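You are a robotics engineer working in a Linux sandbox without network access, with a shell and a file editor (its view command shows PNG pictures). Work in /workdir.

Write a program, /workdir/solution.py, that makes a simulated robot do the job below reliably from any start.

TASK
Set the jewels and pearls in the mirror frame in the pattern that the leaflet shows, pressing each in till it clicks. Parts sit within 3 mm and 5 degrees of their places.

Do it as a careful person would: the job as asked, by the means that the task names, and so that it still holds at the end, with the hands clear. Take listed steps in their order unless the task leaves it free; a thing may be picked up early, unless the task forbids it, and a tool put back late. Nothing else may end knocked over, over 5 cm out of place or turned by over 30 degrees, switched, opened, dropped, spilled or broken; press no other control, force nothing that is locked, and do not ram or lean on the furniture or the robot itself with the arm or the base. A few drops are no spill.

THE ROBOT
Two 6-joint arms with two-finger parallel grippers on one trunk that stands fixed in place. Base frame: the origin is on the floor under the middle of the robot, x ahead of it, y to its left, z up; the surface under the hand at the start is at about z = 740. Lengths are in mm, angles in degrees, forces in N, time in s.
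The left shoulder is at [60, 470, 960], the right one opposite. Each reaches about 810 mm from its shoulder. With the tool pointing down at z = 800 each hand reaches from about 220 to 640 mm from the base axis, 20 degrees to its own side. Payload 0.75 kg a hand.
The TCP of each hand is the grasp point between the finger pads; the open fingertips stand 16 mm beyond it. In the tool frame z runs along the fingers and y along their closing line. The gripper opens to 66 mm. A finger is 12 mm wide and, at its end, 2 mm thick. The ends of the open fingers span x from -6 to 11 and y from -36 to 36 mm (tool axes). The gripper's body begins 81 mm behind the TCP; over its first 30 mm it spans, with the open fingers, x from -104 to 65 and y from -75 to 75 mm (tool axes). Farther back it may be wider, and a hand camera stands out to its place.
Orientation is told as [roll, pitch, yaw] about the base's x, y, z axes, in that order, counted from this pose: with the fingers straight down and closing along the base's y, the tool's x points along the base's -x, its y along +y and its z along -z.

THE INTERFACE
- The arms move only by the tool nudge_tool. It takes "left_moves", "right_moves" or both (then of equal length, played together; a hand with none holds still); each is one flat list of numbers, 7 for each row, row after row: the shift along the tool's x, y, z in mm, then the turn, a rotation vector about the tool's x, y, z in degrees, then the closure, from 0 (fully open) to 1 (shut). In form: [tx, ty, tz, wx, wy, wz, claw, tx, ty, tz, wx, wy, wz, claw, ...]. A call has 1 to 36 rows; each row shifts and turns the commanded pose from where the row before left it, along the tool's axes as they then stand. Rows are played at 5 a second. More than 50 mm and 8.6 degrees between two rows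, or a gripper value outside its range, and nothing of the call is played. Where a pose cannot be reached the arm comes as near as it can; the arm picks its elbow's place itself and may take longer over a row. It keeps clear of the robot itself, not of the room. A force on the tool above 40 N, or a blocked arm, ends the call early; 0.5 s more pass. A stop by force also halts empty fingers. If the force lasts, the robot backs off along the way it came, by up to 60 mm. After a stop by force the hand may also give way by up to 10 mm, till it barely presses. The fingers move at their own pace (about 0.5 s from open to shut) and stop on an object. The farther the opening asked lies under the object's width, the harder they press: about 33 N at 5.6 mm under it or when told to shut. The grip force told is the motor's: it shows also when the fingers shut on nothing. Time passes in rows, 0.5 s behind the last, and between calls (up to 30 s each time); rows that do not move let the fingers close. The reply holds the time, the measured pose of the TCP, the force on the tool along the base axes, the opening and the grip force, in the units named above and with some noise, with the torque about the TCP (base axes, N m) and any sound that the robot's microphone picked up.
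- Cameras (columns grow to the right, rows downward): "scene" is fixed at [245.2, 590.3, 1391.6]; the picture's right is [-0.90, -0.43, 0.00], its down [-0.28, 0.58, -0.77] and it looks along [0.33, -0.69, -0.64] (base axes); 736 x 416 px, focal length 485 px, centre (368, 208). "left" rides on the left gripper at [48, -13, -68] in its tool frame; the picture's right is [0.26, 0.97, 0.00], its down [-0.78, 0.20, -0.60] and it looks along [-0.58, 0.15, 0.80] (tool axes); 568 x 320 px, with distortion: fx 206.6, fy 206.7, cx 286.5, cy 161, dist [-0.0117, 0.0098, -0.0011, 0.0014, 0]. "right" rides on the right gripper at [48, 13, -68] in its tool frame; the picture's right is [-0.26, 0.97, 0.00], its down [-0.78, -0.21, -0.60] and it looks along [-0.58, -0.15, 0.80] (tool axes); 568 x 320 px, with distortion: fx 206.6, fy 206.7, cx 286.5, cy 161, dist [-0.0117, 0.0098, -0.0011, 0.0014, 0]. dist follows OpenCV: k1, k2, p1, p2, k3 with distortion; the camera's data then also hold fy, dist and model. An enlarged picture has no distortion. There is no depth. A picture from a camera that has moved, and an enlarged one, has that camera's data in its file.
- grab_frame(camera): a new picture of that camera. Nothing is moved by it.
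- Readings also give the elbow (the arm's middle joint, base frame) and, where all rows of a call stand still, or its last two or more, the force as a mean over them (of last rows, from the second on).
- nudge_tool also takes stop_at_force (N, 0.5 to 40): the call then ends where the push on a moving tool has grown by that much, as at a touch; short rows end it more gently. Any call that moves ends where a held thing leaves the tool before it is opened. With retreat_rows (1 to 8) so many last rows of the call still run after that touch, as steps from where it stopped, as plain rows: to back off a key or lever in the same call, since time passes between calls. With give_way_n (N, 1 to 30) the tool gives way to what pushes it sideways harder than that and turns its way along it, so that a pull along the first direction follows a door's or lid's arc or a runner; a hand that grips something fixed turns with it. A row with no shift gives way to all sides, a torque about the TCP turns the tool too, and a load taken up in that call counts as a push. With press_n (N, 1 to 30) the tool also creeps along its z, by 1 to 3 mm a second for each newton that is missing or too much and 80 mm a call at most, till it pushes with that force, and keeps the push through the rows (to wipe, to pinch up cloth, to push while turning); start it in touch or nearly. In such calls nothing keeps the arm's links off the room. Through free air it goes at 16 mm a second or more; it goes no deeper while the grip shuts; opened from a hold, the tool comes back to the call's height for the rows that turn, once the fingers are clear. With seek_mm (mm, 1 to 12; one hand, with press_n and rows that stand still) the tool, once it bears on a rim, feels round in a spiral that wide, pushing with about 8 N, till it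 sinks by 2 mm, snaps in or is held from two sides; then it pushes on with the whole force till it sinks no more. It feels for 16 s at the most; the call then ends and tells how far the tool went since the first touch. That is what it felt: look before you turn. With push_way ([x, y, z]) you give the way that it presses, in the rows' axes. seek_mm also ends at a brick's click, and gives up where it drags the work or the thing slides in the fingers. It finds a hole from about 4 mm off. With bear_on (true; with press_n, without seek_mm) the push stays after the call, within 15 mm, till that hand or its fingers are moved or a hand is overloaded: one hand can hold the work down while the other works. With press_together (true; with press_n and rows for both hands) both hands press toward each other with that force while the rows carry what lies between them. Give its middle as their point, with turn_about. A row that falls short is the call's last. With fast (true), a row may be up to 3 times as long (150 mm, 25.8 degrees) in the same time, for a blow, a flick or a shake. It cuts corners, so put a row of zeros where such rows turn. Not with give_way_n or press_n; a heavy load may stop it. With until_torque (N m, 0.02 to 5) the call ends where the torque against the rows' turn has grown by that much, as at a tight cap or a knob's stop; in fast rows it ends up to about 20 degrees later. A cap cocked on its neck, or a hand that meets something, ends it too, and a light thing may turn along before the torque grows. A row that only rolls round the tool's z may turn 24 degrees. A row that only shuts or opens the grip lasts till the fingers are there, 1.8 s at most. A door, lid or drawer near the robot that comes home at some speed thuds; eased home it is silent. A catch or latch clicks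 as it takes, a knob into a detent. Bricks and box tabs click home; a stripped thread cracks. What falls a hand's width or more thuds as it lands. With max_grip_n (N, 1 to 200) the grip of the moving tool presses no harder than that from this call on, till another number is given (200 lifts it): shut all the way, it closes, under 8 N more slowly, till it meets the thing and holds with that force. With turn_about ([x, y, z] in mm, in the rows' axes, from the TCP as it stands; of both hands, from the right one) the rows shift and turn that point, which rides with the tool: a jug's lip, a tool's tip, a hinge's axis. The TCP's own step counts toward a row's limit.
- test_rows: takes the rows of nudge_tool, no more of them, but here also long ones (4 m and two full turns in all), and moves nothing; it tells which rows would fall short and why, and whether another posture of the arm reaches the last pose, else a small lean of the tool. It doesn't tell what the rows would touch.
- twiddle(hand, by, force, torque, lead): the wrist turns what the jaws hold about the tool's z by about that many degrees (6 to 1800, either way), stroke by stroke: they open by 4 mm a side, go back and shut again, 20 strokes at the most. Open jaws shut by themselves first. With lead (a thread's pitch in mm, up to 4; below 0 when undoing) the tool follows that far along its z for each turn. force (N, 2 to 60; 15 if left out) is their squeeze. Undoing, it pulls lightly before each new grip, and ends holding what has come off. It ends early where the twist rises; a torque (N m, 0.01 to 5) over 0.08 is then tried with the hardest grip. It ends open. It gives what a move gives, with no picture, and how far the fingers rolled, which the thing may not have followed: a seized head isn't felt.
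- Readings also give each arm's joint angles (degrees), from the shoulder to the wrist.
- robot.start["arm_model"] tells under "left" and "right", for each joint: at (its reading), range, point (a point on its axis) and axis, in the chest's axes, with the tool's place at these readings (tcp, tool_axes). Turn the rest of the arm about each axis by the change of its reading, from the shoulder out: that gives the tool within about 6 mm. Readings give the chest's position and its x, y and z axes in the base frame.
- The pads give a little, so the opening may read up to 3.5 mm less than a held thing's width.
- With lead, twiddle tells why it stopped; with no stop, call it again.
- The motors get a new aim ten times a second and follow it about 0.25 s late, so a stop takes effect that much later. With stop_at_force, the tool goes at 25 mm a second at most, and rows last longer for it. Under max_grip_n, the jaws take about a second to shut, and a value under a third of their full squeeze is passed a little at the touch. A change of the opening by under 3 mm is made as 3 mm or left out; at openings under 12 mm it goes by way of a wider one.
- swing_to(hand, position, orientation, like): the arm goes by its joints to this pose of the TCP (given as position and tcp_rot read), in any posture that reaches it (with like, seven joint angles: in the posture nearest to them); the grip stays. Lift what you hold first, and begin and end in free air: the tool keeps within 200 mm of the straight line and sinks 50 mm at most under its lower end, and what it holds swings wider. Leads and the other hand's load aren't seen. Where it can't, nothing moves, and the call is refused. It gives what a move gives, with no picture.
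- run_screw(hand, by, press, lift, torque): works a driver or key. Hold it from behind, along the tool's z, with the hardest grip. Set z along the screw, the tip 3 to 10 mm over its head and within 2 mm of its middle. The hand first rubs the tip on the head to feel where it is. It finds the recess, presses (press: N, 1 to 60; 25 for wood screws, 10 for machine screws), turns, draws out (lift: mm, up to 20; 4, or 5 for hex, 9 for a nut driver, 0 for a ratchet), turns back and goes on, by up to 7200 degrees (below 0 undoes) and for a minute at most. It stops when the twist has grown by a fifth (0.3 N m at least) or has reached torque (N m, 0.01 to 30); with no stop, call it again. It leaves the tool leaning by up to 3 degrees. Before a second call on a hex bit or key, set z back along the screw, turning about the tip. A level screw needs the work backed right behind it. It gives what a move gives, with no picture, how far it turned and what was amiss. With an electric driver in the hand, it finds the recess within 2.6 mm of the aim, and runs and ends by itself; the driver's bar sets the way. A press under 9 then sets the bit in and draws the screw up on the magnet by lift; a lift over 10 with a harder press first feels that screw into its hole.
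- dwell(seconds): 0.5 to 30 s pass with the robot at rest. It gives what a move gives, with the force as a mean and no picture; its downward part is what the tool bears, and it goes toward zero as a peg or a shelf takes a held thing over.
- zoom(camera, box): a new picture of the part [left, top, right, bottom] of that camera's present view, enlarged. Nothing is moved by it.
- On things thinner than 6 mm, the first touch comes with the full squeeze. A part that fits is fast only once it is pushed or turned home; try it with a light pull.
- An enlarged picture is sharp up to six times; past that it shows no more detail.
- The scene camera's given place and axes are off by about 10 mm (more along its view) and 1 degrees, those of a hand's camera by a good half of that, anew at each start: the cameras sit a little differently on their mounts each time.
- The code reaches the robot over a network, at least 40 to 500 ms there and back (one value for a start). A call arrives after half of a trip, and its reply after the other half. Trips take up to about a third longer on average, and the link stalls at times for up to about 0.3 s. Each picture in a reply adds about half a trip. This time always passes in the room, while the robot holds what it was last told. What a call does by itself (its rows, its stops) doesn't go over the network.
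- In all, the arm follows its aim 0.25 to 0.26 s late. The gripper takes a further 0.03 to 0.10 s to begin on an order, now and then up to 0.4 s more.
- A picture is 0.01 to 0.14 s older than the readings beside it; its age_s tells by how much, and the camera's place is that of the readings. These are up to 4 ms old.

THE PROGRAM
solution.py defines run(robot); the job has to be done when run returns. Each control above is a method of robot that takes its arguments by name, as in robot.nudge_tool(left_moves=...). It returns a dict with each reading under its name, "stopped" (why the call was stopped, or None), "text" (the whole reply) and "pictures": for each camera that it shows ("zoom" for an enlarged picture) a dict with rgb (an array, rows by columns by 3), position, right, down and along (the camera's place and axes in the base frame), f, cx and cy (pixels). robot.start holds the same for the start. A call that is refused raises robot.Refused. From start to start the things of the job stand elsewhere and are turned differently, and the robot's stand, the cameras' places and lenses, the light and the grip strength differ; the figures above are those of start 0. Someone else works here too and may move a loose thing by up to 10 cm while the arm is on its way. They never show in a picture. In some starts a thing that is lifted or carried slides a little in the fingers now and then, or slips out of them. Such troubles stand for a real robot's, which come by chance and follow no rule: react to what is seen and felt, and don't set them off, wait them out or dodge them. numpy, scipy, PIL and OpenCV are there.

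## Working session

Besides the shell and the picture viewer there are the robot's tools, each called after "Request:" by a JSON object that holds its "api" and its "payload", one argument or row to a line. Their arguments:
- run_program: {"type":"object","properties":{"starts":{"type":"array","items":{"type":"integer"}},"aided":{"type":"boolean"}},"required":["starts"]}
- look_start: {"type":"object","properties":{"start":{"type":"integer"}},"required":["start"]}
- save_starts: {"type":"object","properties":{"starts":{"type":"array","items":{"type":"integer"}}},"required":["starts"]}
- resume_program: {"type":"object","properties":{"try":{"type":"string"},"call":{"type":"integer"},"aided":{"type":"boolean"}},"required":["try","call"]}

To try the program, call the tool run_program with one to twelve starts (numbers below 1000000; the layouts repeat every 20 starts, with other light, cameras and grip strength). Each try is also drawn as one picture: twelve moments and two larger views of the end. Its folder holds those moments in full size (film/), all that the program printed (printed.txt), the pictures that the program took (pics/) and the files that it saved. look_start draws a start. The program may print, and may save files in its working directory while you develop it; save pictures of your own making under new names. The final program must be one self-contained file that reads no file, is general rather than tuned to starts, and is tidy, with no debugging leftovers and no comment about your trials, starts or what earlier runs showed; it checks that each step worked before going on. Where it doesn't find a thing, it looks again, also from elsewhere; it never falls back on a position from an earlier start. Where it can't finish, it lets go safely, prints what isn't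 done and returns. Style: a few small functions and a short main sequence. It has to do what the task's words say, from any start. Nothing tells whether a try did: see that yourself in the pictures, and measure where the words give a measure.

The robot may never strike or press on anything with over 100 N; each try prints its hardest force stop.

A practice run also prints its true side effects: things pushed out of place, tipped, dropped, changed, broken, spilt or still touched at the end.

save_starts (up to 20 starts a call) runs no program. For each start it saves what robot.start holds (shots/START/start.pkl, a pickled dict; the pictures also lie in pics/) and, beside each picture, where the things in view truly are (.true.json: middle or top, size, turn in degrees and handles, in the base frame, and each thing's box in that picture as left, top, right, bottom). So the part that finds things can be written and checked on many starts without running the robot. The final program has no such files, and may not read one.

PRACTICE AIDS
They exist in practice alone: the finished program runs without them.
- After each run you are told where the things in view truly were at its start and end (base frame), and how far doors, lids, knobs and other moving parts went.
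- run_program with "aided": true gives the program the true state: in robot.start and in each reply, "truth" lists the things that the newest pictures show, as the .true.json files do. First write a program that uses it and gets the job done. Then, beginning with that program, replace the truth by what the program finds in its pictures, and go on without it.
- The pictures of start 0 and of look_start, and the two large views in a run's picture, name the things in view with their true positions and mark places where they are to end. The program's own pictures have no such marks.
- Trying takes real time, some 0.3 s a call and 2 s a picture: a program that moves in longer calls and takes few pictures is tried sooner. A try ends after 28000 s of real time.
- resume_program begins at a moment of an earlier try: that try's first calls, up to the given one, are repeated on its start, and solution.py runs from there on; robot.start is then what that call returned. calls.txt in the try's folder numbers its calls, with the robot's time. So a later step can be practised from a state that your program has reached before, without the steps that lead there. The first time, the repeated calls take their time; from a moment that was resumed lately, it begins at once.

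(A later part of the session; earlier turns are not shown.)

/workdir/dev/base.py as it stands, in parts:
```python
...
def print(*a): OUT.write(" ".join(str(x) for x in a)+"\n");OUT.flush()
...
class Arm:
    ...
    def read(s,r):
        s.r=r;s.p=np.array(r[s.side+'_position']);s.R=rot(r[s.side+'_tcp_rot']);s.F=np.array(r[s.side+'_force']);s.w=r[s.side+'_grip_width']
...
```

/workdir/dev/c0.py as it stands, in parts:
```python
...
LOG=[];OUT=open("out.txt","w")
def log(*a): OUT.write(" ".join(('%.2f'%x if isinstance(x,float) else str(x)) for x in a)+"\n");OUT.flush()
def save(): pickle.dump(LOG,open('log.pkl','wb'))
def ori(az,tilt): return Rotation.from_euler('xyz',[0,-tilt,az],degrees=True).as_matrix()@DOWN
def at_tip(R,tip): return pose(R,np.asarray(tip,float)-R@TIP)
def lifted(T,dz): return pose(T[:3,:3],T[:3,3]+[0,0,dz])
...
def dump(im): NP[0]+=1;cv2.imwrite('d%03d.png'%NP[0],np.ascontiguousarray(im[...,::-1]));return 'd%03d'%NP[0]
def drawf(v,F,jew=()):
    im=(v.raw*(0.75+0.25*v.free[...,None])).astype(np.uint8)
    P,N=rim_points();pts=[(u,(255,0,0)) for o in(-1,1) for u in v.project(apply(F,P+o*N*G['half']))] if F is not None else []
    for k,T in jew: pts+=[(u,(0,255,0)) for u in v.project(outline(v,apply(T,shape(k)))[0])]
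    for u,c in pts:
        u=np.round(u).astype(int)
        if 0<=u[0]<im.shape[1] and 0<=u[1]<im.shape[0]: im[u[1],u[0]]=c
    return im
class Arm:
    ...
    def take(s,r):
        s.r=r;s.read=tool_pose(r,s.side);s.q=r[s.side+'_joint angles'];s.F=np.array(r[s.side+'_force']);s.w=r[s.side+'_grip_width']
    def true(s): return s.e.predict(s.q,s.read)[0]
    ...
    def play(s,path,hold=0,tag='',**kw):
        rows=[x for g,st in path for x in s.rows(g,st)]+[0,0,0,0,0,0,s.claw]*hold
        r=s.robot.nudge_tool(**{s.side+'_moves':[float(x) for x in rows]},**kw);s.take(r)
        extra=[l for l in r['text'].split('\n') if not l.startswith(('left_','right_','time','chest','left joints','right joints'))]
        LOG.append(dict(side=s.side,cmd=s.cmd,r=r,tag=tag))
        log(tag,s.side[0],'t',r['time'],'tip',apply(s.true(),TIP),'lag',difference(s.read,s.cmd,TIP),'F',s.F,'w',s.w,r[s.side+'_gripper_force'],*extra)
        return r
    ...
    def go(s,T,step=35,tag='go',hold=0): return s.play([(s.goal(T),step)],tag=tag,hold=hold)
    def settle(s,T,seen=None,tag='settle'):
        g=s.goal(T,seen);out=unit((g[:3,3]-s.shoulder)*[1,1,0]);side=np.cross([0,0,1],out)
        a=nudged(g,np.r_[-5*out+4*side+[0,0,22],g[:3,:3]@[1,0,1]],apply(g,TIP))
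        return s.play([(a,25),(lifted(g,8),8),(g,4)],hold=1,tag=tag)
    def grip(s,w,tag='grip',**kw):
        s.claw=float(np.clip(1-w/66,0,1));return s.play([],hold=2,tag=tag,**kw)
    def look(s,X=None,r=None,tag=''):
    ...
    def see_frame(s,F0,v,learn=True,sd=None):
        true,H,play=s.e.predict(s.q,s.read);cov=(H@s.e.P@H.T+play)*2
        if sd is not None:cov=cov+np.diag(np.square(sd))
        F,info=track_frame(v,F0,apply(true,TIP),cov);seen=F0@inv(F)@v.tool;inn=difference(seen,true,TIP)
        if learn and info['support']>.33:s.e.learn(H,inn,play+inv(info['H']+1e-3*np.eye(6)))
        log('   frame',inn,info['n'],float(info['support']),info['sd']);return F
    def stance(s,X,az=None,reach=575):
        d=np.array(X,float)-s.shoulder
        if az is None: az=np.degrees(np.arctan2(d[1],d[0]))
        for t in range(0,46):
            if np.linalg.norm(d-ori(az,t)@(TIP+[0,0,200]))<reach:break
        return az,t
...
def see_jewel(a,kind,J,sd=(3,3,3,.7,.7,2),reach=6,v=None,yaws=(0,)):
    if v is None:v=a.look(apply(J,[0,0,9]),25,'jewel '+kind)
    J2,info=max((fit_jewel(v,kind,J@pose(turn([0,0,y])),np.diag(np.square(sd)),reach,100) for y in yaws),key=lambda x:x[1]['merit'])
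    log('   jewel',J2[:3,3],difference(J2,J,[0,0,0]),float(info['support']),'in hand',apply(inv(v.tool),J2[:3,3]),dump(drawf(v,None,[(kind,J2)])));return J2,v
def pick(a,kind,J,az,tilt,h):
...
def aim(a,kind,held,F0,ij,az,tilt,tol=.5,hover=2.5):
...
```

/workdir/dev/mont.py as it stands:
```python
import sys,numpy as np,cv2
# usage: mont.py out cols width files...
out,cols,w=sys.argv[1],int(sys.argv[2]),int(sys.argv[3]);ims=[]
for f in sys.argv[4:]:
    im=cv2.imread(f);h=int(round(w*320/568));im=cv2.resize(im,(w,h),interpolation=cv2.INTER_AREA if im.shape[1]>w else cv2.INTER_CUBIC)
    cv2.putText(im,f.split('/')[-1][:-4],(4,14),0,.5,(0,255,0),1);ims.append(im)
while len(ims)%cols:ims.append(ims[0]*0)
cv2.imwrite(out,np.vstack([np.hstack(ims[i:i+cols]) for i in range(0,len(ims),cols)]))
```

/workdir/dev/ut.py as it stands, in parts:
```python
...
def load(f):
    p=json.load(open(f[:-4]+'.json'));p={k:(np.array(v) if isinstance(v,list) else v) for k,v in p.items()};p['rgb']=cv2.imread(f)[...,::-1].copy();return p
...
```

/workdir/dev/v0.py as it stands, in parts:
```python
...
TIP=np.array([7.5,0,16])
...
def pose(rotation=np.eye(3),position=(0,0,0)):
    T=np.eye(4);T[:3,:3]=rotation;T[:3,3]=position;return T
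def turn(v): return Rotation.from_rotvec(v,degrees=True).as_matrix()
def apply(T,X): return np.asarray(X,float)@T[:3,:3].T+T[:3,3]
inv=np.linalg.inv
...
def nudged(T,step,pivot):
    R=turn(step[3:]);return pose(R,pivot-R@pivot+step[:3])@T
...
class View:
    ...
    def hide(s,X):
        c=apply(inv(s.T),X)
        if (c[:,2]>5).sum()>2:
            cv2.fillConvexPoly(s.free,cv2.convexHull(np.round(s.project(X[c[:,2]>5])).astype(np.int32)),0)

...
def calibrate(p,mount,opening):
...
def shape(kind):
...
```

View /workdir/start0/pics/000_scene.png

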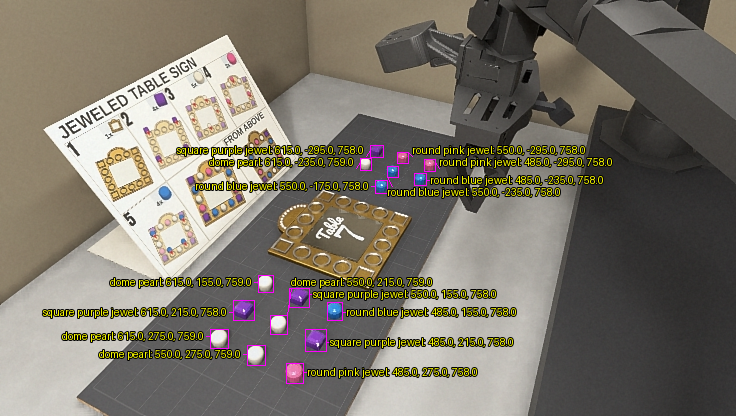

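```bash
cd /workdir; ls runs/008_start0 runs/008_start0/film runs/005_start0/pics runs/005_start3/pics; cut -c1-230 runs/008_start0/out.txt
```

```text
runs/005_start0/pics:
000_left.json
000_left.png
000_right.json
000_right.png
000_scene.json
000_scene.png
004_zoom.json
004_zoom.png
005_zoom.json
005_zoom.png
006_zoom.json
006_zoom.png
007_zoom.json
007_zoom.png
008_zoom.json
008_zoom.png
009_zoom.json
009_zoom.png
010_zoom.json
010_zoom.png
011_zoom.json
011_zoom.png
012_zoom.json
012_zoom.png
013_zoom.json
013_zoom.png
016_zoom.json
016_zoom.png
017_zoom.json
017_zoom.png
019_zoom.json
019_zoom.png
020_zoom.json
020_zoom.png
021_zoom.json
021_zoom.png

runs/005_start3/pics:
000_left.json
000_left.png
000_right.json
000_right.png
000_scene.json
000_scene.png
004_zoom.json
004_zoom.png
005_zoom.json
005_zoom.png
006_zoom.json
006_zoom.png
007_zoom.json
007_zoom.png
008_zoom.json
008_zoom.png
009_zoom.json
009_zoom.png
010_zoom.json
010_zoom.png
011_zoom.json
011_zoom.png
012_zoom.json
012_zoom.png
013_zoom.json
013_zoom.png
016_zoom.json
016_zoom.png
017_zoom.json
017_zoom.png
019_zoom.json
019_zoom.png
020_zoom.json
020_zoom.png
021_zoom.json
021_zoom.png

runs/008_start0:
calls.txt
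d001.png
d002.png
d003.png
d004.png
d005.png
d006.png
d007.png
d008.png
d009.png
d010.png
d011.png
d012.png
d013.png
d014.png
d015.png
d016.png
d017.png
d018.png
d019.png
d020.png
d021.png
d022.png
d023.png
d024.png
d025.png
d026.png
film
film.png
log.pkl
out.txt
pics
printed.txt
solution.py

runs/008_start0/film:
00_0s.png
01_5s.png
02_10s.png
03_16s.png
04_23s.png
05_28s.png
06_40s.png
07_46s.png
08_51s.png
09_57s.png
10_60s.png
11_61s.png
go l t 2.00 tip [271.3 329.5 900.1] lag [ 1.3 -0.5  0.1 -0.   0.4  0. ] F [ 6.4 -4.8 -0.6] w 66.00 0.00
go r t 4.90 tip [ 265.3 -326.7  815. ] lag [ 0.3  3.3 -0.   0.4  0.  -0.2] F [ 6.   4.2 -2.3] w 66.00 0.00
mount [ 45.1  10.  -63.9]
grip r t 6.50 tip [ 265.4 -327.   815. ] lag [ 0.4  3.  -0.   0.3 -0.  -0.1] F [ 3.8  2.5 -2.2] w 24.10 0.10
go r t 8.40 tip [ 399.  -204.2  862.1] lag [-0.6 -1.3  2.   0.6 -0.1 -0.3] F [-6.8 -5.6 -0.9] w 24.10 0.00
go r t 10.10 tip [459.2 -88.8 848.6] lag [-1.4 -0.1  0.7  0.3  0.1  0. ] F [-11.9 -11.   -1.9] w 24.10 0.10
   frame [ 3.4  2.  -0.1 -1.1 -2.   5.3] 133 0.47 [0.8 0.8 0.8 0.5 0.6 0.1]
go r t 11.70 tip [479.9 -68.9 800.6] lag [-1.   0.9  1.3 -0.1 -0.   0.1] F [1.  1.2 1.7] w 24.10 0.00
   frame [-3.6  3.4  0.2 -0.9 -1.   0.2] 173 0.47 [0.2 0.2 0.3 0.2 0.3 0.1]
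go r t 14.30 tip [498.2 -89.6 787.6] lag [ -2.6   1.  -11.4  -0.6   1.    0.4] F [ 7.8  7.3 -3.9] w 24.10 0.00
   frame [-1.8  1.9 -1.3 -0.8 -0.9 -0.1] 243 0.44 [0.1 0.1 0.2 0.1 0.2 0.1]
45.34 7
go r t 16.30 tip [ 486.7 -239.5  809.1] lag [ 0.7 -0.3 -7.8  0.1  1.1 -0.3] F [10.4  5.2 -2.5] w 46.20 0.00
settle r t 18.10 tip [ 481.1 -232.3  788.5] lag [ 0.6  3.1  4.5  0.6 -0.1 -0.3] F [-0.2 -0.5  3. ] w 46.20 0.00
   jewel [ 486.8 -233.8  750. ] [ 1.8  1.2  1.   0.4  0.  -0. ] 0.66 in hand [ 8.9 -4.3 54.6] d004
settle r t 20.30 tip [ 480.2 -236.9  759.8] lag [-2.7  1.8  1.4  0.3  0.3  0.1] F [-6.8 -2.8  2.3] w 46.20 0.10
   jewel [ 487.2 -234.4  749.8] [ 0.3 -0.6 -0.1  0.3  0.1 -0.1] 0.58 in hand [ 1.4 -1.3 26.7] d005
   err [ 3.7  0.6 -2.9  0.4 -0.4 -0.4]
settle r t 22.50 tip [ 484.2 -235.4  757.5] lag [-2.2  2.4  2.   0.2 -0.   0. ] F [-5.3 -2.8  3.1] w 46.20 0.00
   jewel [ 487.2 -234.4  750.4] [0.  0.  0.5 0.2 0.1 0.1] 0.61 in hand [ 5.3 -0.5 23.5] d006
   err [-0.3 -0.8 -0.1  0.   0.3  0. ]
settle r t 24.70 tip [ 483.1 -236.9  756.1] lag [-3.1  1.9  0.8  0.3  0.3 -0.1] F [-4.8 -1.9  4. ] w 46.20 0.00
   jewel [ 487.2 -234.4  750. ] [ 0.   0.  -0.3  0.2  0.1 -0.1] 0.59 in hand [ 3.4  0.2 22.6] d007
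   err [ 0.8  0.7  0.9 -0.1 -0.3  0.1]
grip r t 26.30 tip [ 484.6 -235.7  756.4] lag [-1.5  2.9  1.1  0.6 -0.  -0.2] F [-4.6 -1.8  2.3] w 22.40 33.00
   jewel [ 488.5 -233.7  750.3] [ 1.2  0.7  0.3 -0.5 -0.2 -0.5] 0.59 in hand [ 3.9 -0.2 22.5] d008
lift r t 28.10 tip [ 479.2 -239.4  788.2] lag [ -7.5   0.1 -12.2  -0.2   1.5  -0.1] F [-0.6 -0.4 -6.5] w 22.40 33.00
   jewel [ 483.1 -237.5  781.9] [ 0.1  0.1 -0.2 -0.   0.2 -0.2] 0.52 in hand [ 3.8 -0.2 22.7] d009
go r t 30.30 tip [475.1 -54.6 822.8] lag [-2.4 -2.   1.4  0.4  0.1 -0.3] F [-11.2 -10.3  -0.5] w 22.40 33.10
settle r t 32.40 tip [474.3 -49.  786. ] lag [ 0.4  2.2  4.4  0.1  0.  -0. ] F [-4.3 -2.7  3.5] w 22.40 32.90
   frame [-0.8  0.5  0.1 -0.4 -0.5 -0. ] 174 0.50 [0.1 0.1 0.3 0.2 0.2 0.1]
   jewel [477.5 -45.7 779.7] [ 0.1  0.  -0.2  0.  -0.   0.4] 0.38 in hand [ 3.7 -0.2 22.9] d010
   foot off [ 2.   4.6 16.3] axis [-0.4  0.7] 0.55 d011
settle r t 34.90 tip [471.2 -54.3 771.8] lag [-0.3  1.3  4.2 -0.1  0.1  0. ] F [-6.3 -4.9  2.9] w 22.40 33.10
   frame [-0.6  0.4  0.1 -0.  -0.1 -0.2] 106 0.46 [0.2 0.2 0.6 0.3 0.3 0.1]
   jewel [474.3 -51.2 765.6] [-0.1 -0.1  0.1 -0.1 -0.  -0.3] 0.32 in hand [ 3.8 -0.3 22.7] d012
   foot off [-1.3 -0.9  2.5] axis [ 0.7 -0.2] 0.34 d013
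settle r t 37.40 tip [471.9 -52.2 769.9] lag [-0.7  2.3  2.2  0.2  0.1 -0.1] F [-4.7 -4.3  2.6] w 22.40 33.10
   frame [-0.6  0.1  0.  -0.2 -0.3 -0. ] 111 0.50 [0.2 0.1 0.5 0.2 0.2 0.1]
   jewel [474.9 -49.1 763.9] [-0.2  0.   0.1  0.3  0.   0.1] 0.46 in hand [ 3.9 -0.1 22.6] d014
   foot off [-0.7  1.   0.8] axis [ 0.1 -0.5] 0.47 d015
settle r t 39.90 tip [471.8 -54.4 771.9] lag [-1.5  1.   2.4 -0.   0.1 -0.1] F [-8.2 -6.8  3. ] w 22.40 33.30
   frame [-0.4  0.3 -0.4 -0.  -0.1 -0.1] 110 0.47 [0.2 0.1 0.5 0.2 0.3 0.1]
   jewel [475.  -51.4 765.7] [ 0.1 -0.1 -0.   0.  -0.1 -0.1] 0.35 in hand [ 3.9 -0.2 22.6] d016
   foot off [-0.5 -1.3  2.3] axis [ 0.3 -0.3] 0.40 d017
settle r t 42.40 tip [471.9 -54.  771.1] lag [-1.7  0.2  1.5 -0.2  0.4  0.1] F [-10.5 -10.    2. ] w 22.40 33.20
   frame [-0.3  0.2  0.1 -0.1 -0.2 -0.1] 108 0.49 [0.2 0.1 0.5 0.2 0.3 0.1]
   jewel [475.1 -51.  765. ] [-0.  -0.   0.1 -0.  -0.  -0. ] 0.37 in hand [ 3.9 -0.2 22.6] d018
   foot off [-0.3 -0.9  2.1] axis [ 0.4 -0.2] 0.39 d019
down r t 43.90 tip [473.  -52.9 770. ] lag [-0.5  1.2  3.4  0.1  0.   0.1] F [-6.8 -6.1  1.9] w 22.40 33.30
down r t 44.80 tip [472.7 -52.9 767.3] lag [-0.8  1.2  3.7  0.1  0.   0.1] F [-5.7 -5.4  3.3] w 22.40 33.10
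down r t 45.70 tip [472.7 -52.8 767. ] lag [-0.8  1.3  6.4  0.2  0.1  0.1] F [-8.2 -8.1  7.2] w 22.40 33.50
   jewel [475.6 -51.3 759.9] [-0.3 -1.4 -1.  -0.1 -0.2  0.1] 0.25 in hand [ 5.3 -1.  23.4] d020
   frame [-0.5  0.3 -0.2 -0.1 -0.4  0.3] 57 0.39 [0.5 0.2 1.1 0.9 0.5 0.4]
  in frame [-79.9 -41.   -3.3]
down r t 46.90 tip [472.9 -52.8 766.9] lag [-0.7  1.4  9.3  0.2  0.1  0.1] F [-10.8 -10.1  10.4] w 22.40 32.50
down r t 47.80 tip [472.8 -52.4 766.8] lag [-0.6  1.6 12.2  0.2  0.   0.1] F [-3.2 -4.6 15.3] w 22.40 33.20
down r t 48.60 tip [473.  -52.  766.9] lag [-0.4  2.  15.3  0.2  0.   0.1] F [-8.3 -8.6 19.1] w 22.40 33.10
   jewel [476.1 -50.8 759.9] [-0.1 -1.7 -0.9 -0.8 -1.3  0. ] 0.27 in hand [ 5.3 -1.4 23.3] d022
   frame [-0.9 -0.2 -0.1 -0.1 -0.4  0.3] 55 0.42 [0.5 0.2 1.  0.9 0.5 0.4]
  in frame [-79.8 -41.   -3.2]
down r t 49.90 tip [473.3 -51.8 766.7] lag [-0.2  2.3 18.1  0.3 -0.   0.1] F [-12.6 -12.3  20.8] w 22.40 33.40
down r t 50.90 tip [473.6 -51.9 765.7] lag [ 0.1  2.2 20.   0.3 -0.1  0.1] F [-7.5 -8.4 23.8] w 22.40 33.10 heard: snap
down r t 51.80 tip [474.4 -51.3 764.7] lag [ 1.   2.7 22.   0.5 -0.4  0.1] F [-11.3 -11.4  23.3] w 22.40 32.60
down r t 53.10 tip [474.5 -50.9 764.2] lag [ 1.1  3.1 24.5  0.5 -0.4  0.1] F [-3.6 -2.   2. ] w 22.40 33.00 stops so far: 1, the hardest at 40 N stopped in row 1 (right hand): the force on the tool passed its limit at 40 N (the re
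down r t 54.00 tip [474.6 -50.9 764.1] lag [ 1.1  3.2 27.5  0.6 -0.4  0.2] F [0.7 1.3 2.6] w 22.40 32.90 stops so far: 1, the hardest at 40 N
down r t 54.90 tip [474.7 -50.9 764.2] lag [ 1.2  3.2 30.5  0.6 -0.4  0.2] F [-9.4 -8.5  6.6] w 22.40 32.80 stops so far: 1, the hardest at 40 N
down r t 55.80 tip [474.8 -50.8 763.9] lag [ 1.3  3.3 33.2  0.6 -0.4  0.2] F [-2.6 -2.2 10.6] w 22.40 33.20 stops so far: 1, the hardest at 40 N
down r t 56.70 tip [474.8 -50.6 763.8] lag [ 1.4  3.4 36.2  0.7 -0.5  0.1] F [-1.5 -2.  14.2] w 22.40 33.00 stops so far: 1, the hardest at 40 N
   jewel [476.8 -48.7 757.5] [-1.4 -1.1 -0.3  0.8  1.   0. ] 0.30 in hand [ 5.7 -0.1 22.6] d024
   frame [-1.6 -0.6 -0.2 -0.2 -0.5  0.5] 53 0.41 [0.8 0.2 1.2 0.9 0.6 0.4]
  in frame [-79.8 -39.3  -5.7]
grip r t 58.30 tip [478.6 -50.7 764.1] lag [ 5.2  3.2 36.3  1.1 -1.   0.6] F [-1.2 -2.3 10.4] w 33.70 0.00 stops so far: 1, the hardest at 40 N
up r t 60.00 tip [472.6 -55.5 806.8] lag [-1.3 -1.1  9.2 -0.2  0.6  0.1] F [ 0.5  0.6 -5.7] w 33.70 0.10 stops so far: 1, the hardest at 40 N
   frame [-0.5 -1.6 -0.2 -0.3 -0.3  0.2] 183 0.52 [0.2 0.2 0.3 0.2 0.2 0.1]
```

```bash
cd /workdir; python3 - <<'E'
import pickle,numpy as np
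for k in (0,3,8):
    s=pickle.load(open(f'shots/{k}/start.pkl','rb'));print(k,s['right_position'])
print(s['arm_model']['right'])
L=pickle.load(open('runs/008_start0/log.pkl','rb'))
print([l['r']['text'] for l in L if 'r' in l and l['r']['stopped']][0])
print(L[0]['r'].keys())
E
cat > dev/e6.py <<'E'
def special(a,rows,tag,**kw):
    r=a.robot.nudge_tool(**{a.side+'_moves':[float(x) for x in rows]},**kw);a.take(r);a.cmd=a.read.copy()
    LOG.append(dict(side=a.side,cmd=a.cmd,r=r,tag=tag))
    log(tag,'t',r['time'],'tip',apply(a.true(),TIP),'F',a.F,'w',a.w,*[l for l in r['text'].split('\n') if not l.startswith(('left_','right_','time','chest'))]);return r
def check(a,kind,held,F0):
    v=a.look(apply(a.true(),TIP),40);J,_=see_jewel(a,kind,v.tool@held,sd=(2,2,2,3,3,2),reach=3,v=v);v.hide(apply(J,shape(kind)*1.05));F=a.see_frame(F0,v,False,(3,3,3,1,1,1));log('  in frame',apply(inv(F),J[:3,3]),dump(drawf(v,F)))
def refind(a,F0,sd=(5,5,0,0,0,3)):
    v=a.look();F=a.see_frame(F0,v,False,sd);log(dump(drawf(v,F)))
    F=pose(turn([0,0,np.degrees(np.arctan2(F[1,0],F[0,0]))]),[F[0,3],F[1,3],763]);log('frame at',F[:3,3],float(np.degrees(F[1,0])));return F
def run(robot):
  try:
    var={338:0}.get(int(robot.start['right_position'][0]),1 if robot.start['right_position'][0]==VAR1 else 2)
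    L=Arm(robot,'left');a=Arm(robot,'right');F0=pose(position=(555,-10,763))
    L.go(at_tip(ori(-40,0),[270,330,900]))
    a.go(at_tip(ori(40,0),[265,-330,815]),hold=2);a.calibrate();a.grip(24)
    a.go(at_tip(ori(40,0),[400,-200,860]))
    for X,az in(((460,-90,850),40),((480,-70,800),45),((500,-90,800),0),((560,-60,810),40)):
        a.go(at_tip(ori(*a.stance(X,az)),X),hold=1);v=a.look();dump(drawf(v,a.see_frame(F0,v)))
    if var<2:
        R=ori(*a.stance((475,-10,770)));a.claw=1
        a.go(at_tip(R,[470,-13,810]));a.settle(at_tip(R,[470,-13,775]));v=a.look();dump(drawf(v,a.see_frame(F0,v)))
        a.settle(at_tip(R,[470,-13,766]));v=a.look();dump(drawf(v,a.see_frame(F0,v)))
        for k in range(4):a.play([(lifted(a.cmd,-2.5),3)],tag='down')
        dump(a.look(apply(a.true(),TIP),40).raw)
        for k in range(5):a.play([(nudged(a.cmd,np.r_[-9,0,0,0,0,0],np.zeros(3)),3)],tag='pull')
        dump(a.look().raw)
        a.play([(nudged(a.cmd,np.r_[4,0,0,0,0,0],np.zeros(3)),3),(lifted(a.cmd,55),12)],tag='up')
        F0=refind(a,pose(position=(517,-10,763)),(8,5,0,0,0,3))
    for kind,X,ij in(('purple',(615,-295),(2,-2)),('pearl',(615,-235),(2,-1)),('pink',(485,-295),(2,0))):
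        az,tilt=a.stance(apply(F0,[ij[0]*40,ij[1]*40,5]),0 if kind=='purple' else None,585);log('=====',kind,az,tilt)
        J=pose(position=(*X,749));az0=0 if kind=='purple' else a.stance(J[:3,3])[0]
        held=pick(a,kind,J,az0,tilt,7.)
        held=aim(a,kind,held,F0,ij,az,tilt,tol=2.5 if var==0 else 1.,hover=3)
        if var==1:
            for k in range(14):
                r=a.play([(lifted(a.cmd,-4),4)],tag='down')
                if 'snap' in r['text'] or r['stopped']:break
        else:
            way=[float(x) for x in a.true()[:3,:3].T@[0,0,-1]]
            special(a,[0,0,0,0,0,0,1]*3,'seek',press_n=25,seek_mm=4,push_way=way)
        check(a,kind,held,F0)
        a.grip(34)
        a.play([(lifted(a.cmd,85),15)],tag='up');F0=refind(a,F0)
    robot.grab_frame(camera='scene')
  finally: save()
E
python3 - <<'E'
import pickle
s=pickle.load(open('/workdir/shots/3/start.pkl','rb'))
open('/workdir/solution.py','w').write(open('/workdir/dev/v0.py').read()+open('/workdir/dev/c0.py').read()+'VAR1=%r\n'%s['right_position'][0]+open('/workdir/dev/e6.py').read())
E
```

```text
0 [338.4, -92.2, 987.8]
3 [326.2, -134.9, 1020.0]
8 [277.3, -78.8, 1064.5]
{'at': [60.97, 18.83, 0.0, 63.61, -0.05, 98.45, 60.64], 'range': [[-175.0, 175.0], [-104.0, 70.0], [0.0, 0.0], [2.0, 178.0], [-175.0, 175.0], [-105.0, 126.0], [-175.0, 175.0]], 'point': [[60.0, -470.0, -48.1], [60.0, -470.0, 0.0], [60.0, -470.0, 0.0], [134.3, -336.1, 264.7], [230.5, -162.7, 291.0], [278.6, -76.0, 304.2], [277.9, -77.5, 199.5]], 'axis': [[0.0, 0.0, 1.0], [-0.8744, 0.4853, 0.0], [0.0, 0.0, 0.0], [-0.8744, 0.4853, 0.0], [0.4811, 0.8668, 0.1316], [-0.8743, 0.4854, -0.0008], [-0.0068, -0.014, -0.9999]], 'slides': [False, False, False, False, False, False, False], 'tcp': [277.4, -78.8, 104.5], 'tool_axes': [[-1.0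, -0.0049, 0.0061], [-0.005, 0.9999, -0.0139], [-0.006, -0.014, -0.9999]]}
time: 53.1
left_position: [275.9, 325.4, 915.9]
left_tcp_rot: [-0.4, -0.1, -40.0]
left_force: [0.9, -0.2, -0.3]
left_moment: [0.0, -0.01, 0.0]
left_grip_width: 66.0
left_gripper_force: 0.1
left_joint angles: [33.6, -11.2, 0.0, 131.2, 0.4, 60.0, -6.7]
left_elbow: [60.0, 470.1, 1266.0]
right_position: [481.7, -54.0, 781.6]
right_tcp_rot: [4.5, -6.2, 39.7]
right_force: [-3.6, -2.0, 2.0]
right_moment: [0.12, -0.21, -0.02]
right_grip_width: 22.4
right_gripper_force: 33.0
right_joint angles: [43.2, 57.2, 0.0, 50.8, 4.6, 65.6, 1.6]
right_elbow: [267.0, -275.1, 1071.9]
right joints allow a turn about the tool's z of: [170.0, -170.0]
chest position: [0.0, 0.1, 960.2]
chest axes: [[1.0, 0.0, 0.0001], [0.0, 1.0, 0.0], [-0.0001, 0.0, 1.0]]
stops so far: 1, the hardest at 40 N
stopped in row 1 (right hand): the force on the tool passed its limit at 40 N (the readings are from after the stop); the commanded pose is now the measured one
dict_keys(['stopped', 'text', 'time', 'left_position', 'left_tcp_rot', 'left_force', 'left_moment', 'left_grip_width', 'left_gripper_force', 'left_joint angles', 'left_elbow', 'right_position', 'right_tcp_rot', 'right_force', 'right_moment', 'right_grip_width', 'right_gripper_force', 'right_joint angles', 'right_elbow', "left joints allow a turn about the tool's z of", 'chest position', 'chest axes', 'pictures'])
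```

Request:
{"api": "run_program", "payload": {
  "starts": [0,3,8]
}}

```text
start 0: the program ran to its end; ended at 167 s after 108 calls; force stops 0; side effects: none; picture: runs/009_start0/film.png
truly, at the start (base frame, mm): square purple jewel middle [485.0, 215.0, 758.0], turned -90.0 degrees; dome pearl middle [615.0, -235.0, 759.0], turned -90.0 degrees; round pink jewel middle [485.0, 275.0, 758.0], turned -90.0 degrees; dome pearl middle [615.0, 275.0, 759.0], turned -90.0 degrees; square purple jewel middle [550.0, 155.0, 758.0], turned -90.0 degrees; round blue jewel middle [550.0, -175.0, 758.0], turned -90.0 degrees; round blue jewel middle [485.0, 155.0, 758.0], turned -90.0 degrees; dome pearl middle [550.0, 275.0, 759.0], turned -90.0 degrees; dome pearl middle [550.0, 215.0, 759.0], turned -90.0 degrees; round pink jewel middle [550.0, -295.0, 758.0], turned -90.0 degrees; round pink jewel middle [485.0, -295.0, 758.0], turned -90.0 degrees; square purple jewel middle [615.0, -295.0, 758.0], turned -90.0 degrees; round blue jewel middle [550.0, -235.0, 758.0], turned -90.0 degrees; dome pearl middle [615.0, 155.0, 759.0], turned -90.0 degrees; round blue jewel middle [485.0, -235.0, 758.0], turned -90.0 degrees; square purple jewel middle [615.0, 215.0, 758.0], turned -90.0 degrees
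truly, at the end (base frame, mm): square purple jewel middle [485.0, 215.0, 758.0], turned -90.0 degrees; dome pearl middle [586.0, -65.0, 771.0], turned -61.0 degrees; round pink jewel middle [485.0, 275.0, 758.0], turned -90.0 degrees; dome pearl middle [615.0, 275.0, 759.0], turned -90.0 degrees; square purple jewel middle [550.0, 155.0, 758.0], turned -90.0 degrees; round blue jewel middle [550.0, -175.0, 758.0], turned -90.0 degrees; round blue jewel middle [485.0, 155.0, 758.0], turned -90.0 degrees; dome pearl middle [550.0, 275.0, 759.0], turned -90.0 degrees; dome pearl middle [550.0, 215.0, 759.0], turned -90.0 degrees; round pink jewel middle [550.0, -295.0, 758.0], turned -90.0 degrees; round pink jewel middle [486.0, -295.0, 758.0], turned -90.0 degrees; square purple jewel middle [580.0, -94.0, 771.0], turned -61.0 degrees; round blue jewel middle [550.0, -235.0, 758.0], turned -90.0 degrees; dome pearl middle [615.0, 155.0, 759.0], turned -90.0 degrees; round blue jewel middle [485.0, -235.0, 758.0], turned -90.0 degrees; square purple jewel middle [615.0, 215.0, 758.0], turned -90.0 degrees

start 3: the program ran to its end; ended at 161 s after 167 calls; force stops 2, the hardest at 40 N; side effects: none; picture: runs/009_start3/film.png
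truly, at the start (base frame, mm): square purple jewel middle [485.0, 215.0, 758.0], turned -90.0 degrees; dome pearl middle [615.0, -235.0, 759.0], turned -90.0 degrees; round pink jewel middle [485.0, 275.0, 758.0], turned -90.0 degrees; dome pearl middle [615.0, 275.0, 759.0], turned -90.0 degrees; square purple jewel middle [550.0, 155.0, 758.0], turned -90.0 degrees; round blue jewel middle [550.0, -175.0, 758.0], turned -90.0 degrees; round blue jewel middle [485.0, 155.0, 758.0], turned -90.0 degrees; dome pearl middle [550.0, 275.0, 759.0], turned -90.0 degrees; dome pearl middle [550.0, 215.0, 759.0], turned -90.0 degrees; round pink jewel middle [550.0, -295.0, 758.0], turned -90.0 degrees; round pink jewel middle [485.0, -295.0, 758.0], turned -90.0 degrees; square purple jewel middle [615.0, -295.0, 758.0], turned -90.0 degrees; round blue jewel middle [550.0, -235.0, 758.0], turned -90.0 degrees; dome pearl middle [615.0, 155.0, 759.0], turned -90.0 degrees; round blue jewel middle [485.0, -235.0, 758.0], turned -90.0 degrees; square purple jewel middle [615.0, 215.0, 758.0], turned -90.0 degrees
truly, at the end (base frame, mm): square purple jewel middle [485.0, 215.0, 758.0], turned -90.0 degrees; dome pearl middle [611.0, -170.0, 759.0], turned -95.0 degrees; round pink jewel middle [485.0, 275.0, 758.0], turned -90.0 degrees; dome pearl middle [615.0, 275.0, 759.0], turned -90.0 degrees; square purple jewel middle [550.0, 155.0, 758.0], turned -90.0 degrees; round blue jewel middle [550.0, -175.0, 758.0], turned -90.0 degrees; round blue jewel middle [485.0, 155.0, 758.0], turned -90.0 degrees; dome pearl middle [550.0, 275.0, 759.0], turned -90.0 degrees; dome pearl middle [550.0, 215.0, 759.0], turned -90.0 degrees; round pink jewel middle [550.0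, -295.0, 758.0], turned -90.0 degrees; round pink jewel middle [596.0, -7.0, 770.0], turned -70.0 degrees; square purple jewel middle [595.0, -93.0, 773.0], turned -87.0 degrees; round blue jewel middle [550.0, -235.0, 758.0], turned -90.0 degrees; dome pearl middle [615.0, 155.0, 759.0], turned -90.0 degrees; round blue jewel middle [485.0, -235.0, 758.0], turned -90.0 degrees; square purple jewel middle [615.0, 215.0, 758.0], turned -90.0 degrees

start 8: the program ran to its end; ended at 159 s after 101 calls; force stops 1, the hardest at 40 N; side effects: none; picture: runs/009_start8/film.png
truly, at the start (base frame, mm): square purple jewel middle [485.0, 215.0, 758.0], turned -90.0 degrees; dome pearl middle [615.0, -235.0, 759.0], turned -90.0 degrees; round pink jewel middle [485.0, 275.0, 758.0], turned -90.0 degrees; dome pearl middle [615.0, 275.0, 759.0], turned -90.0 degrees; square purple jewel middle [550.0, 155.0, 758.0], turned -90.0 degrees; round blue jewel middle [550.0, -175.0, 758.0], turned -90.0 degrees; round blue jewel middle [485.0, 155.0, 758.0], turned -90.0 degrees; dome pearl middle [550.0, 275.0, 759.0], turned -90.0 degrees; dome pearl middle [550.0, 215.0, 759.0], turned -90.0 degrees; round pink jewel middle [550.0, -295.0, 758.0], turned -90.0 degrees; round pink jewel middle [485.0, -295.0, 758.0], turned -90.0 degrees; square purple jewel middle [615.0, -295.0, 758.0], turned -90.0 degrees; round blue jewel middle [550.0, -235.0, 758.0], turned -90.0 degrees; dome pearl middle [615.0, 155.0, 759.0], turned -90.0 degrees; round blue jewel middle [485.0, -235.0, 758.0], turned -90.0 degrees; square purple jewel middle [615.0, 215.0, 758.0], turned -90.0 degrees
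truly, at the end (base frame, mm): square purple jewel middle [485.0, 215.0, 758.0], turned -90.0 degrees; dome pearl middle [635.0, -53.0, 771.0], turned -42.0 degrees; round pink jewel middle [485.0, 275.0, 758.0], turned -90.0 degrees; dome pearl middle [615.0, 275.0, 759.0], turned -90.0 degrees; square purple jewel middle [550.0, 155.0, 758.0], turned -90.0 degrees; round blue jewel middle [550.0, -175.0, 758.0], turned -90.0 degrees; round blue jewel middle [485.0, 155.0, 758.0], turned -90.0 degrees; dome pearl middle [550.0, 275.0, 759.0], turned -90.0 degrees; dome pearl middle [550.0, 215.0, 759.0], turned -90.0 degrees; round pink jewel middle [485.0, -295.0, 758.0], turned -90.0 degrees; square purple jewel middle [634.0, -93.0, 769.0], turned -90.0 degrees; round blue jewel middle [550.0, -235.0, 758.0], turned -90.0 degrees; dome pearl middle [615.0, 155.0, 759.0], turned -90.0 degrees; round blue jewel middle [485.0, -235.0, 758.0], turned -90.0 degrees; square purple jewel middle [615.0, 215.0, 758.0], turned -90.0 degrees; mirror frame middle [571.0, -12.0, 756.0], turned -91.0 degrees
```

```bash
cd /workdir; sed -n '12,200p' runs/009_start0/out.txt | cut -c1-330 | grep -v '^   frame' 
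```

```text
go r t 16.90 tip [559.3 -58.3 822. ] lag [-2.2  0.5  0.8  0.1  0.6 -0. ] F [-7.7 -5.6  2.2] w 24.10 0.10
go r t 18.80 tip [468.5 -13.5 796.2] lag [ -3.7   1.  -12.9  -0.7   1.    0. ] F [12.7 13.3 -3.5] w 0.00 25.70
settle r t 20.70 tip [472.7 -12.7 790.9] lag [-0.6  1.   3.  -0.2  0.1  0.1] F [-5.  -4.6  1.9] w 0.00 25.20
settle r t 22.90 tip [469.4 -12.9 765.4] lag [-1.1  1.1  2.6 -0.1  0.1 -0.2] F [-6.4 -6.8  2.9] w 0.00 25.50
down r t 24.10 tip [469.4 -12.4 763.9] lag [-0.7  1.5  3.6 -0.   0.  -0.2] F [-6.6 -6.5  2.7] w 0.00 25.40
down r t 25.00 tip [469.1 -12.6 760.8] lag [-1.1  1.2  3.  -0.1  0.1 -0.2] F [-6.9 -6.4  3.5] w 0.00 25.70
down r t 25.90 tip [469.9 -12.  759.7] lag [-0.2  1.8  4.4  0.  -0.  -0.2] F [-4.  -3.8  3.1] w 0.00 25.20
down r t 26.80 tip [470.2 -11.7 759.2] lag [ 0.1  2.   6.4  0.2 -0.2 -0.2] F [-6.8 -6.4  6.5] w 0.00 26.00
pull r t 28.40 tip [470.4 -11.5 759.3] lag [ 9.5  2.   6.4  0.8 -0.8 -0.5] F [11.1 10.5  4.9] w 0.00 25.80
pull r t 29.60 tip [466.3 -14.6 759.1] lag [14.6 -1.1  6.1  1.  -1.  -1.1] F [15.8 12.6  1.9] w 0.00 25.50
pull r t 30.90 tip [463.1 -17.9 760.1] lag [20.5 -4.6  7.   1.2 -1.4 -1.7] F [18.2 15.4  0.6] w 0.00 25.40
pull r t 32.20 tip [458.6 -21.1 760.7] lag [24.9 -7.8  7.6  1.2 -1.6 -2. ] F [19.  15.   1.5] w 0.00 25.40
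pull r t 33.50 tip [453.8 -24.3 761.3] lag [ 29.2 -11.1   8.1   1.1  -1.6  -2.3] F [19.  13.2  1.5] w 0.00 26.30
up r t 35.90 tip [422.  -15.2 794.4] lag [ -3.4  -0.9 -13.5  -0.8   0.9   0. ] F [ 6.4  7.3 -4.3] w 0.00 24.80
d009
frame at [507.2 -11.3 763. ] -1.65
===== purple 0 23
go r t 38.90 tip [ 618.  -291.6  820.8] lag [-2.5 -0.5 -0.5  0.6  0.6  0. ] F [-10.2  -4.    1.4] w 45.60 0.00
settle r t 40.80 tip [ 613.4 -290.7  777. ] lag [-2.8  3.1  0.3  0.6  0.6 -0.1] F [-7.3 -0.7  2.3] w 45.60 0.00
   jewel [ 616.7 -295.   749.6] [ 1.7  0.   0.6 -0.4 -0.  -0.5] 0.59 in hand [15.3 -4.4 42.5] d010
settle r t 43.00 tip [ 614.4 -294.2  762.2] lag [-3.6  3.6  0.   0.5  0.6  0.1] F [-8.3 -3.1  3. ] w 45.60 0.10
   jewel [ 616.6 -294.8  749.7] [-0.1  0.1  0.1  0.3 -0.1 -0.1] 0.62 in hand [10.4 -0.7 28.4] d011
   err [ 0.8 -0.7 -5.5  0.  -0.  -0.3]
settle r t 45.20 tip [ 614.8 -295.4  756.9] lag [-4.   2.9  0.2  0.6  0.8  0.2] F [-10.5  -3.1   3. ] w 45.60 0.00
   jewel [ 616.6 -294.9  749.4] [-0.  -0.1 -0.3  0.2 -0.2 -0.1] 0.54 in hand [ 8.7  0.5 23.6] d012
   err [ 0.4  0.5 -0.5 -0.  -0.2 -0.1]
grip r t 46.80 tip [ 615.2 -294.7  756.1] lag [-3.6  3.7 -0.6  0.6  0.7  0.2] F [-6.9 -1.4  2.9] w 21.80 33.10
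   jewel [ 616.9 -295.1  748.9] [ 0.3 -0.2 -0.6 -0.8 -0.3  0.1] 0.57 in hand [ 8.7 -0.5 23.3] d013
lift r t 48.50 tip [ 611.8 -298.3  783.6] lag [ -7.4   1.  -18.    0.2   2.    0.2] F [-0.3  0.3 -5.7] w 21.80 33.10
   jewel [ 614.3 -299.1  775.6] [ 1.  -0.3 -0.8 -0.9  2.  -0.8] 0.49 in hand [ 8.1 -0.7 24.4] d014
go r t 50.70 tip [584.5 -92.6 831.3] lag [-2.5  1.1  0.5  0.6  0.4  0.4] F [-14.1 -10.1   0.4] w 21.80 33.10
settle r t 52.80 tip [582.6 -94.6 785. ] lag [-2.2 -0.4  1.  -0.   0.6  0. ] F [-9.3 -6.9  1.6] w 21.80 33.10
   jewel [585.6 -95.5 776.7] [ 0.3  0.  -0.4 -0.1  0.5 -0. ] 0.50 in hand [ 8.  -0.7 24.8] d015
   foot off [ 0.9  0.6 14. ] axis [1.8 1.9] 0.11 d016
settle r t 55.30 tip [583.4 -93.  777.3] lag [-0.3  1.5  4.4  0.5  0.2  0.1] F [-1.8 -2.   2.2] w 21.80 32.30
   jewel [586.4 -93.8 769. ] [ 0.  -0.1 -0.1 -0.1  0.4 -0.1] 0.49 in hand [ 8.  -0.8 24.9] d017
   foot off [1.5 4.5 6.3] axis [1.9 0.9] 0.17 d018
settle r t 57.80 tip [583.4 -96.2 773.4] lag [1.  2.8 3.7 0.6 0.  0.2] F [-5.6 -3.6  2.5] w 21.80 33.20
   jewel [586.1 -96.9 765.2] [-0.3  0.2  0.2  0.   0.3 -0.1] 0.45 in hand [ 8.2 -0.6 24.6] d019
   foot off [1.1 1.6 2.5] axis [2.4 1.6] 0.17 d020
seek t 76.20 tip [581.9 -96.3 769.6] F [-22.3 -17.5  17.2] w 21.80 right joints allow a turn about the tool's z of: [120.0, -220.0] the right tool went since the first touch: [-2.0, -0.1, -0.4]
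   jewel [584.5 -97.4 762. ] [-0.2 -0.3  0.5  1.5 -0.1 -0.1] 0.40 in hand [ 8.2 -0.9 24.1] d021
  in frame [ 82.  -80.9  -1.2] d022
grip r t 77.80 tip [579.5 -95.8 758.7] lag [ -2.5   0.7 -10.8  -0.1   0.5   0.1] F [-12.7 -10.3   6.2] w 34.00 0.60
up r t 79.60 tip [576.1 -95.3 818.1] lag [ -6.4   2.4 -36.4  -1.4   2.3   0.4] F [ 1.3  1.4 -4.3] w 33.70 0.00
d023
frame at [500.  -18.9 763. ] 1.80
===== pearl 38.43 24
go r t 81.60 tip [ 615.7 -236.8  808.8] lag [ -4.6   1.5 -30.4  -0.3   2.    0.2] F [15.3  5.1 -2.2] w 45.90 0.00
settle r t 83.50 tip [ 613.5 -229.4  794.3] lag [ -4.1   6.3 -12.6   0.4   0.8   0.3] F [-3.8 -1.7  3.2] w 45.90 0.00
   jewel [ 617.5 -234.   750. ] [2.5 1.  1.  0.1 0.1 0.2] 0.48 in hand [25.  -6.1 56.7] d024
settle r t 85.90 tip [ 613.3 -234.6  760.5] lag [ -7.3   6.1 -15.2  -0.1   1.1   0.2] F [-9.5 -4.3  3.8] w 45.90 0.10
   jewel [ 617.1 -234.1  750. ] [-0.4 -0.2  0.   0.1  0.  -0.2] 0.48 in hand [ 8.3 -1.  27. ] d025
   err [ 2.5 -0.1 -3.4  0.5 -0.3  0. ]
settle r t 88.10 tip [ 614.8 -233.4  756.7] lag [ -8.2   7.2 -15.4  -0.2   1.3   0.2] F [-9.8 -4.2  3.6] w 45.90 0.10
   jewel [ 617.4 -234.2  750. ] [ 0.3 -0.1 -0.   0.   0.  -0. ] 0.48 in hand [ 8.3 -1.7 23. ] d026
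   err [ 1.4 -1.3  0.3  0.1 -0.2 -0.1]
settle r t 90.30 tip [ 615.6 -235.   756.3] lag [ -8.6   7.  -16.   -0.2   1.3   0.5] F [-9.5 -3.2  2.8] w 45.90 0.00
   jewel [ 617.1 -234.2  750.1] [-0.3 -0.   0.1  0.1 -0.   0.3] 0.47 in hand [ 8.5  0.1 22.4] d027
   err [ 0.2  0.2  0.7 -0.  -0.1 -0.3]
grip r t 91.90 tip [ 617.4 -234.3  757.2] lag [ -6.8   7.5 -15.2   0.1   0.9   0.6] F [-8.7 -3.5  1.9] w 22.10 32.80
   jewel [ 618.2 -234.   750.6] [ 1.1  0.2  0.5  0.1 -0.  -1.5] 0.46 in hand [ 9.4 -0.1 22.4] d028
lift r t 93.70 tip [ 613.4 -238.1  784.4] lag [-11.3   4.8 -32.8  -0.4   2.6   0.6] F [-0.9 -0.3 -6.5] w 22.10 33.50
   jewel [ 614.1 -237.9  777.8] [-0.   0.   0.  -0.1 -0.1 -0.7] 0.46 in hand [ 9.4 -0.  22.4] d029
go r t 95.80 tip [581.4 -55.9 828. ] lag [ -8.4   6.1 -14.7  -0.1   1.1   0.5] F [-14.1 -10.3  -0.2] w 22.10 33.00
settle r t 97.80 tip [582.1 -58.1 784.7] lag [ -6.6   4.8 -13.2  -0.3   0.9   0.4] F [-7.8 -6.3  2.3] w 22.10 32.70
   jewel [582.7 -57.7 778.3] [-0.1 -0.1  0.2 -0.1  0.1 -0.4] 0.47 in hand [ 9.5  0.  22.1] d030
   foot off [ 0.5 -2.3 14.2] axis [0.4 0.7] 0.07 d031
settle r t 100.40 tip [581.1 -55.2 774.6] lag [ -6.9   5.3 -12.2  -0.2   0.7   0.1] F [-6.5 -4.8  2.4] w 22.10 33.10
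   jewel [581.7 -54.8 768.1] [ 0.  -0.  -0.1  0.1 -0.  -0.2] 0.45 in hand [ 9.5 -0.  22.2] d032
   foot off [-0.2  1.1  4.4] axis [-0.1  0. ] 0.09 d033
seek t 118.90 tip [584.2 -53.  768.5] F [1.  1.8 9.9] w 22.10 right joints allow a turn about the tool's z of: [170.0, -170.0] the right tool went since the first touch: [0.4, 0.0, -0.3]
   jewel [585.1 -52.5 762.1] [ 0.1 -0.1  0.  -1.2  1.2 -0.1] 0.36 in hand [ 9.5 -0.2 22.2] d034
  in frame [ 83.1 -33.9   0.5] d035
grip r t 120.50 tip [582.3 -55.5 761.8] lag [-2.1 -2.4 -6.8 -0.9  0.5 -0.1] F [-0.9 -0.5  4.9] w 34.00 0.00
up r t 122.40 tip [577.2 -62.1 814.6] lag [ -8.3  -7.8 -38.7  -2.2   3.1   0.7] F [ 0.8 -0.5 -6.7] w 34.30 0.10
d036
frame at [502.6 -18.7 763. ] 4.05
===== pink 41.17 33
go r t 125.20 tip [ 489.1 -293.7  830.4] lag [ -3.5  -7.7 -14.8  -1.3   2.2   0.8] F [ 8.9  2.5 -3.4] w 46.20 0.10
settle r t 127.30 tip [ 480.9 -292.4  782.3] lag [-6.1 -5.9 -8.9 -1.1  1.8  0.5] F [-5.5 -1.3  3.6] w 46.20 0.10
   jewel [ 488.9 -295.5  749.8] [ 3.9 -0.5  0.8 -0.   0.2 -0.6] 0.65 in hand [20.4 -6.  46.5] d037
settle r t 129.80 tip [ 487.1 -296.9  760.2] lag [-4.8 -5.  -9.9 -0.9  1.3  1.8] F [-6.3 -1.3  4.2] w 46.20 0.00
   jewel [ 489.1 -294.1  749.6] [ 0.2  1.4 -0.1 -0.   0.2  0.5] 0.56 in hand [10.7  1.8 26.4] d038
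   err [ 0.8  2.3 -3.6  0.3 -0.2 -1.2]
settle r t 131.00 tip [ 485.8 -295.5  764.2] lag [-6.8 -5.8 -2.3 -0.7  1.2  0.8] F [ 7.9  1.6 -5.7] w 46.20 0.10 right hand out of reach, approached as far as the arm can: row 1 (row 1: the arm can't take that pose from this posture; short by 8.0 mm and 1.0 degrees)
   jewel [ 488.5 -294.4  749. ] [-0.6 -0.3 -0.6  0.3 -0.  -0. ] 0.60 in hand [13.4 -0.1 30.3] d039
   err [ 1.5  0.5 -8.2 -0.2  0.1  0.9]
settle r t 132.20 tip [ 484.8 -295.3  767. ] lag [-9.5 -6.2  8.5 -0.4  1.1 -0.2] F [ 7.   2.2 -6.5] w 46.20 0.10 right hand out of reach, approached as far as the arm can: row 1 (row 1: the arm can't take that pose from this posture; short by 11.0 mm and 1.0 degrees)
   jewel [ 488.2 -294.5  749.4] [-0.2 -0.1  0.4  0.1  0.1 -0.1] 0.62 in hand [14.2 -0.6 32.6] d040
   err [  2.3   0.3 -10.6  -0.3   0.2   1. ]
grip r t 133.80 tip [ 485.4 -295.2  768.6] lag [-8.9 -6.3 10.  -0.6  0.8 -0.1] F [ 5.6  2.4 -4.3] w 0.00 26.00
   jewel [ 489.  -294.8  749.7] [ 0.7 -0.3  0.3  0.2 -0.6 -0.8] 0.69 in hand [15.  -0.9 33.7] d041
lift r t 135.00 tip [ 485.1 -295.4  769.6] lag [ -9.3  -6.4 -34.   -0.5   0.8  -0.2] F [ 6.5  3.  -5.7] w 0.00 26.00 right hand out of reach, approached as far as the arm can: row 1 (row 1: the arm can't take that pose from this posture; short by 9.0 mm and 0.0 degrees)
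   jewel [ 489.1 -294.8  749.8] [ 0.4  0.1 -1.  -0.1 -0.2 -0. ] 0.68 in hand [15.2 -0.9 34.7] d042
go r t 138.50 tip [575.6 -16.2 826.2] lag [-11.8  -8.8 -32.4  -1.    0.8  -0.4] F [-13.3 -11.5   0.7] w 0.00 25.50
settle r t 140.40 tip [579.1 -13.3 795.8] lag [-11.6  -7.2 -32.8  -1.2   0.8  -0.1] F [-12.4 -10.6   2.3] w 0.00 25.90
   jewel [582.4 -11.5 776. ] [-0.1  0.1  0.  -0.  -0.  -0.1] 0.04 in hand [15.2 -0.8 34.7] d043
   foot off [-2.4  3.2 11.5] axis [ 1.2 -0.5] 0.08 d044
settle r t 143.10 tip [581.3 -15.6 786.5] lag [-11.3  -6.8 -33.7  -1.2   0.9  -0.1] F [-11.5  -9.3   3.2] w 0.00 25.40
   jewel [584.8 -14.1 766.7] [-0.  -0.2 -0.1 -0.   0.  -0.1] 0.04 in hand [15.3 -0.9 34.7] d045
   foot off [1.2 0.4 2.2] axis [-0.1  0.2] 0.09 d046
seek t 162.90 tip [583.3 -15.2 761.5] F [5.9 6.6 8. ] w 0.00 right joints allow a turn about the tool's z of: [170.0, -170.0] the right tool went since the first touch: [-0.4, -0.8, -0.1]
   jewel [586.8 -12.9 741.2] [-0.7  0.1 -0.6 -0.5 -0.3  0. ] 0.05 in hand [16.1 -0.4 34.8] d047
  in frame [ 82.1  -1.3 -21.4] d048
grip r t 164.50 tip [593.4 -26.8 762. ] lag [  9.9 -11.7   0.6   0.2   0.1  -1.2] F [ 1.  -0.8  9.8] w 33.70 0.10
up r t 166.40 tip [578.4 -27.8 804. ] lag [ -6.6 -11.1 -42.2  -2.7   3.6   0.1] F [ 0.9 -0.1 -4.9] w 34.00 0.00
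d049
frame at [504.3 -19.2 763. ] 3.94
```

```bash
cd /workdir; python3 dev/mont.py tmp/a.png 3 568 runs/009_start0/d00{6,7,8,9}.png runs/009_start0/d0{18,22,23,35,49}.png
```

```text
(no output)
```

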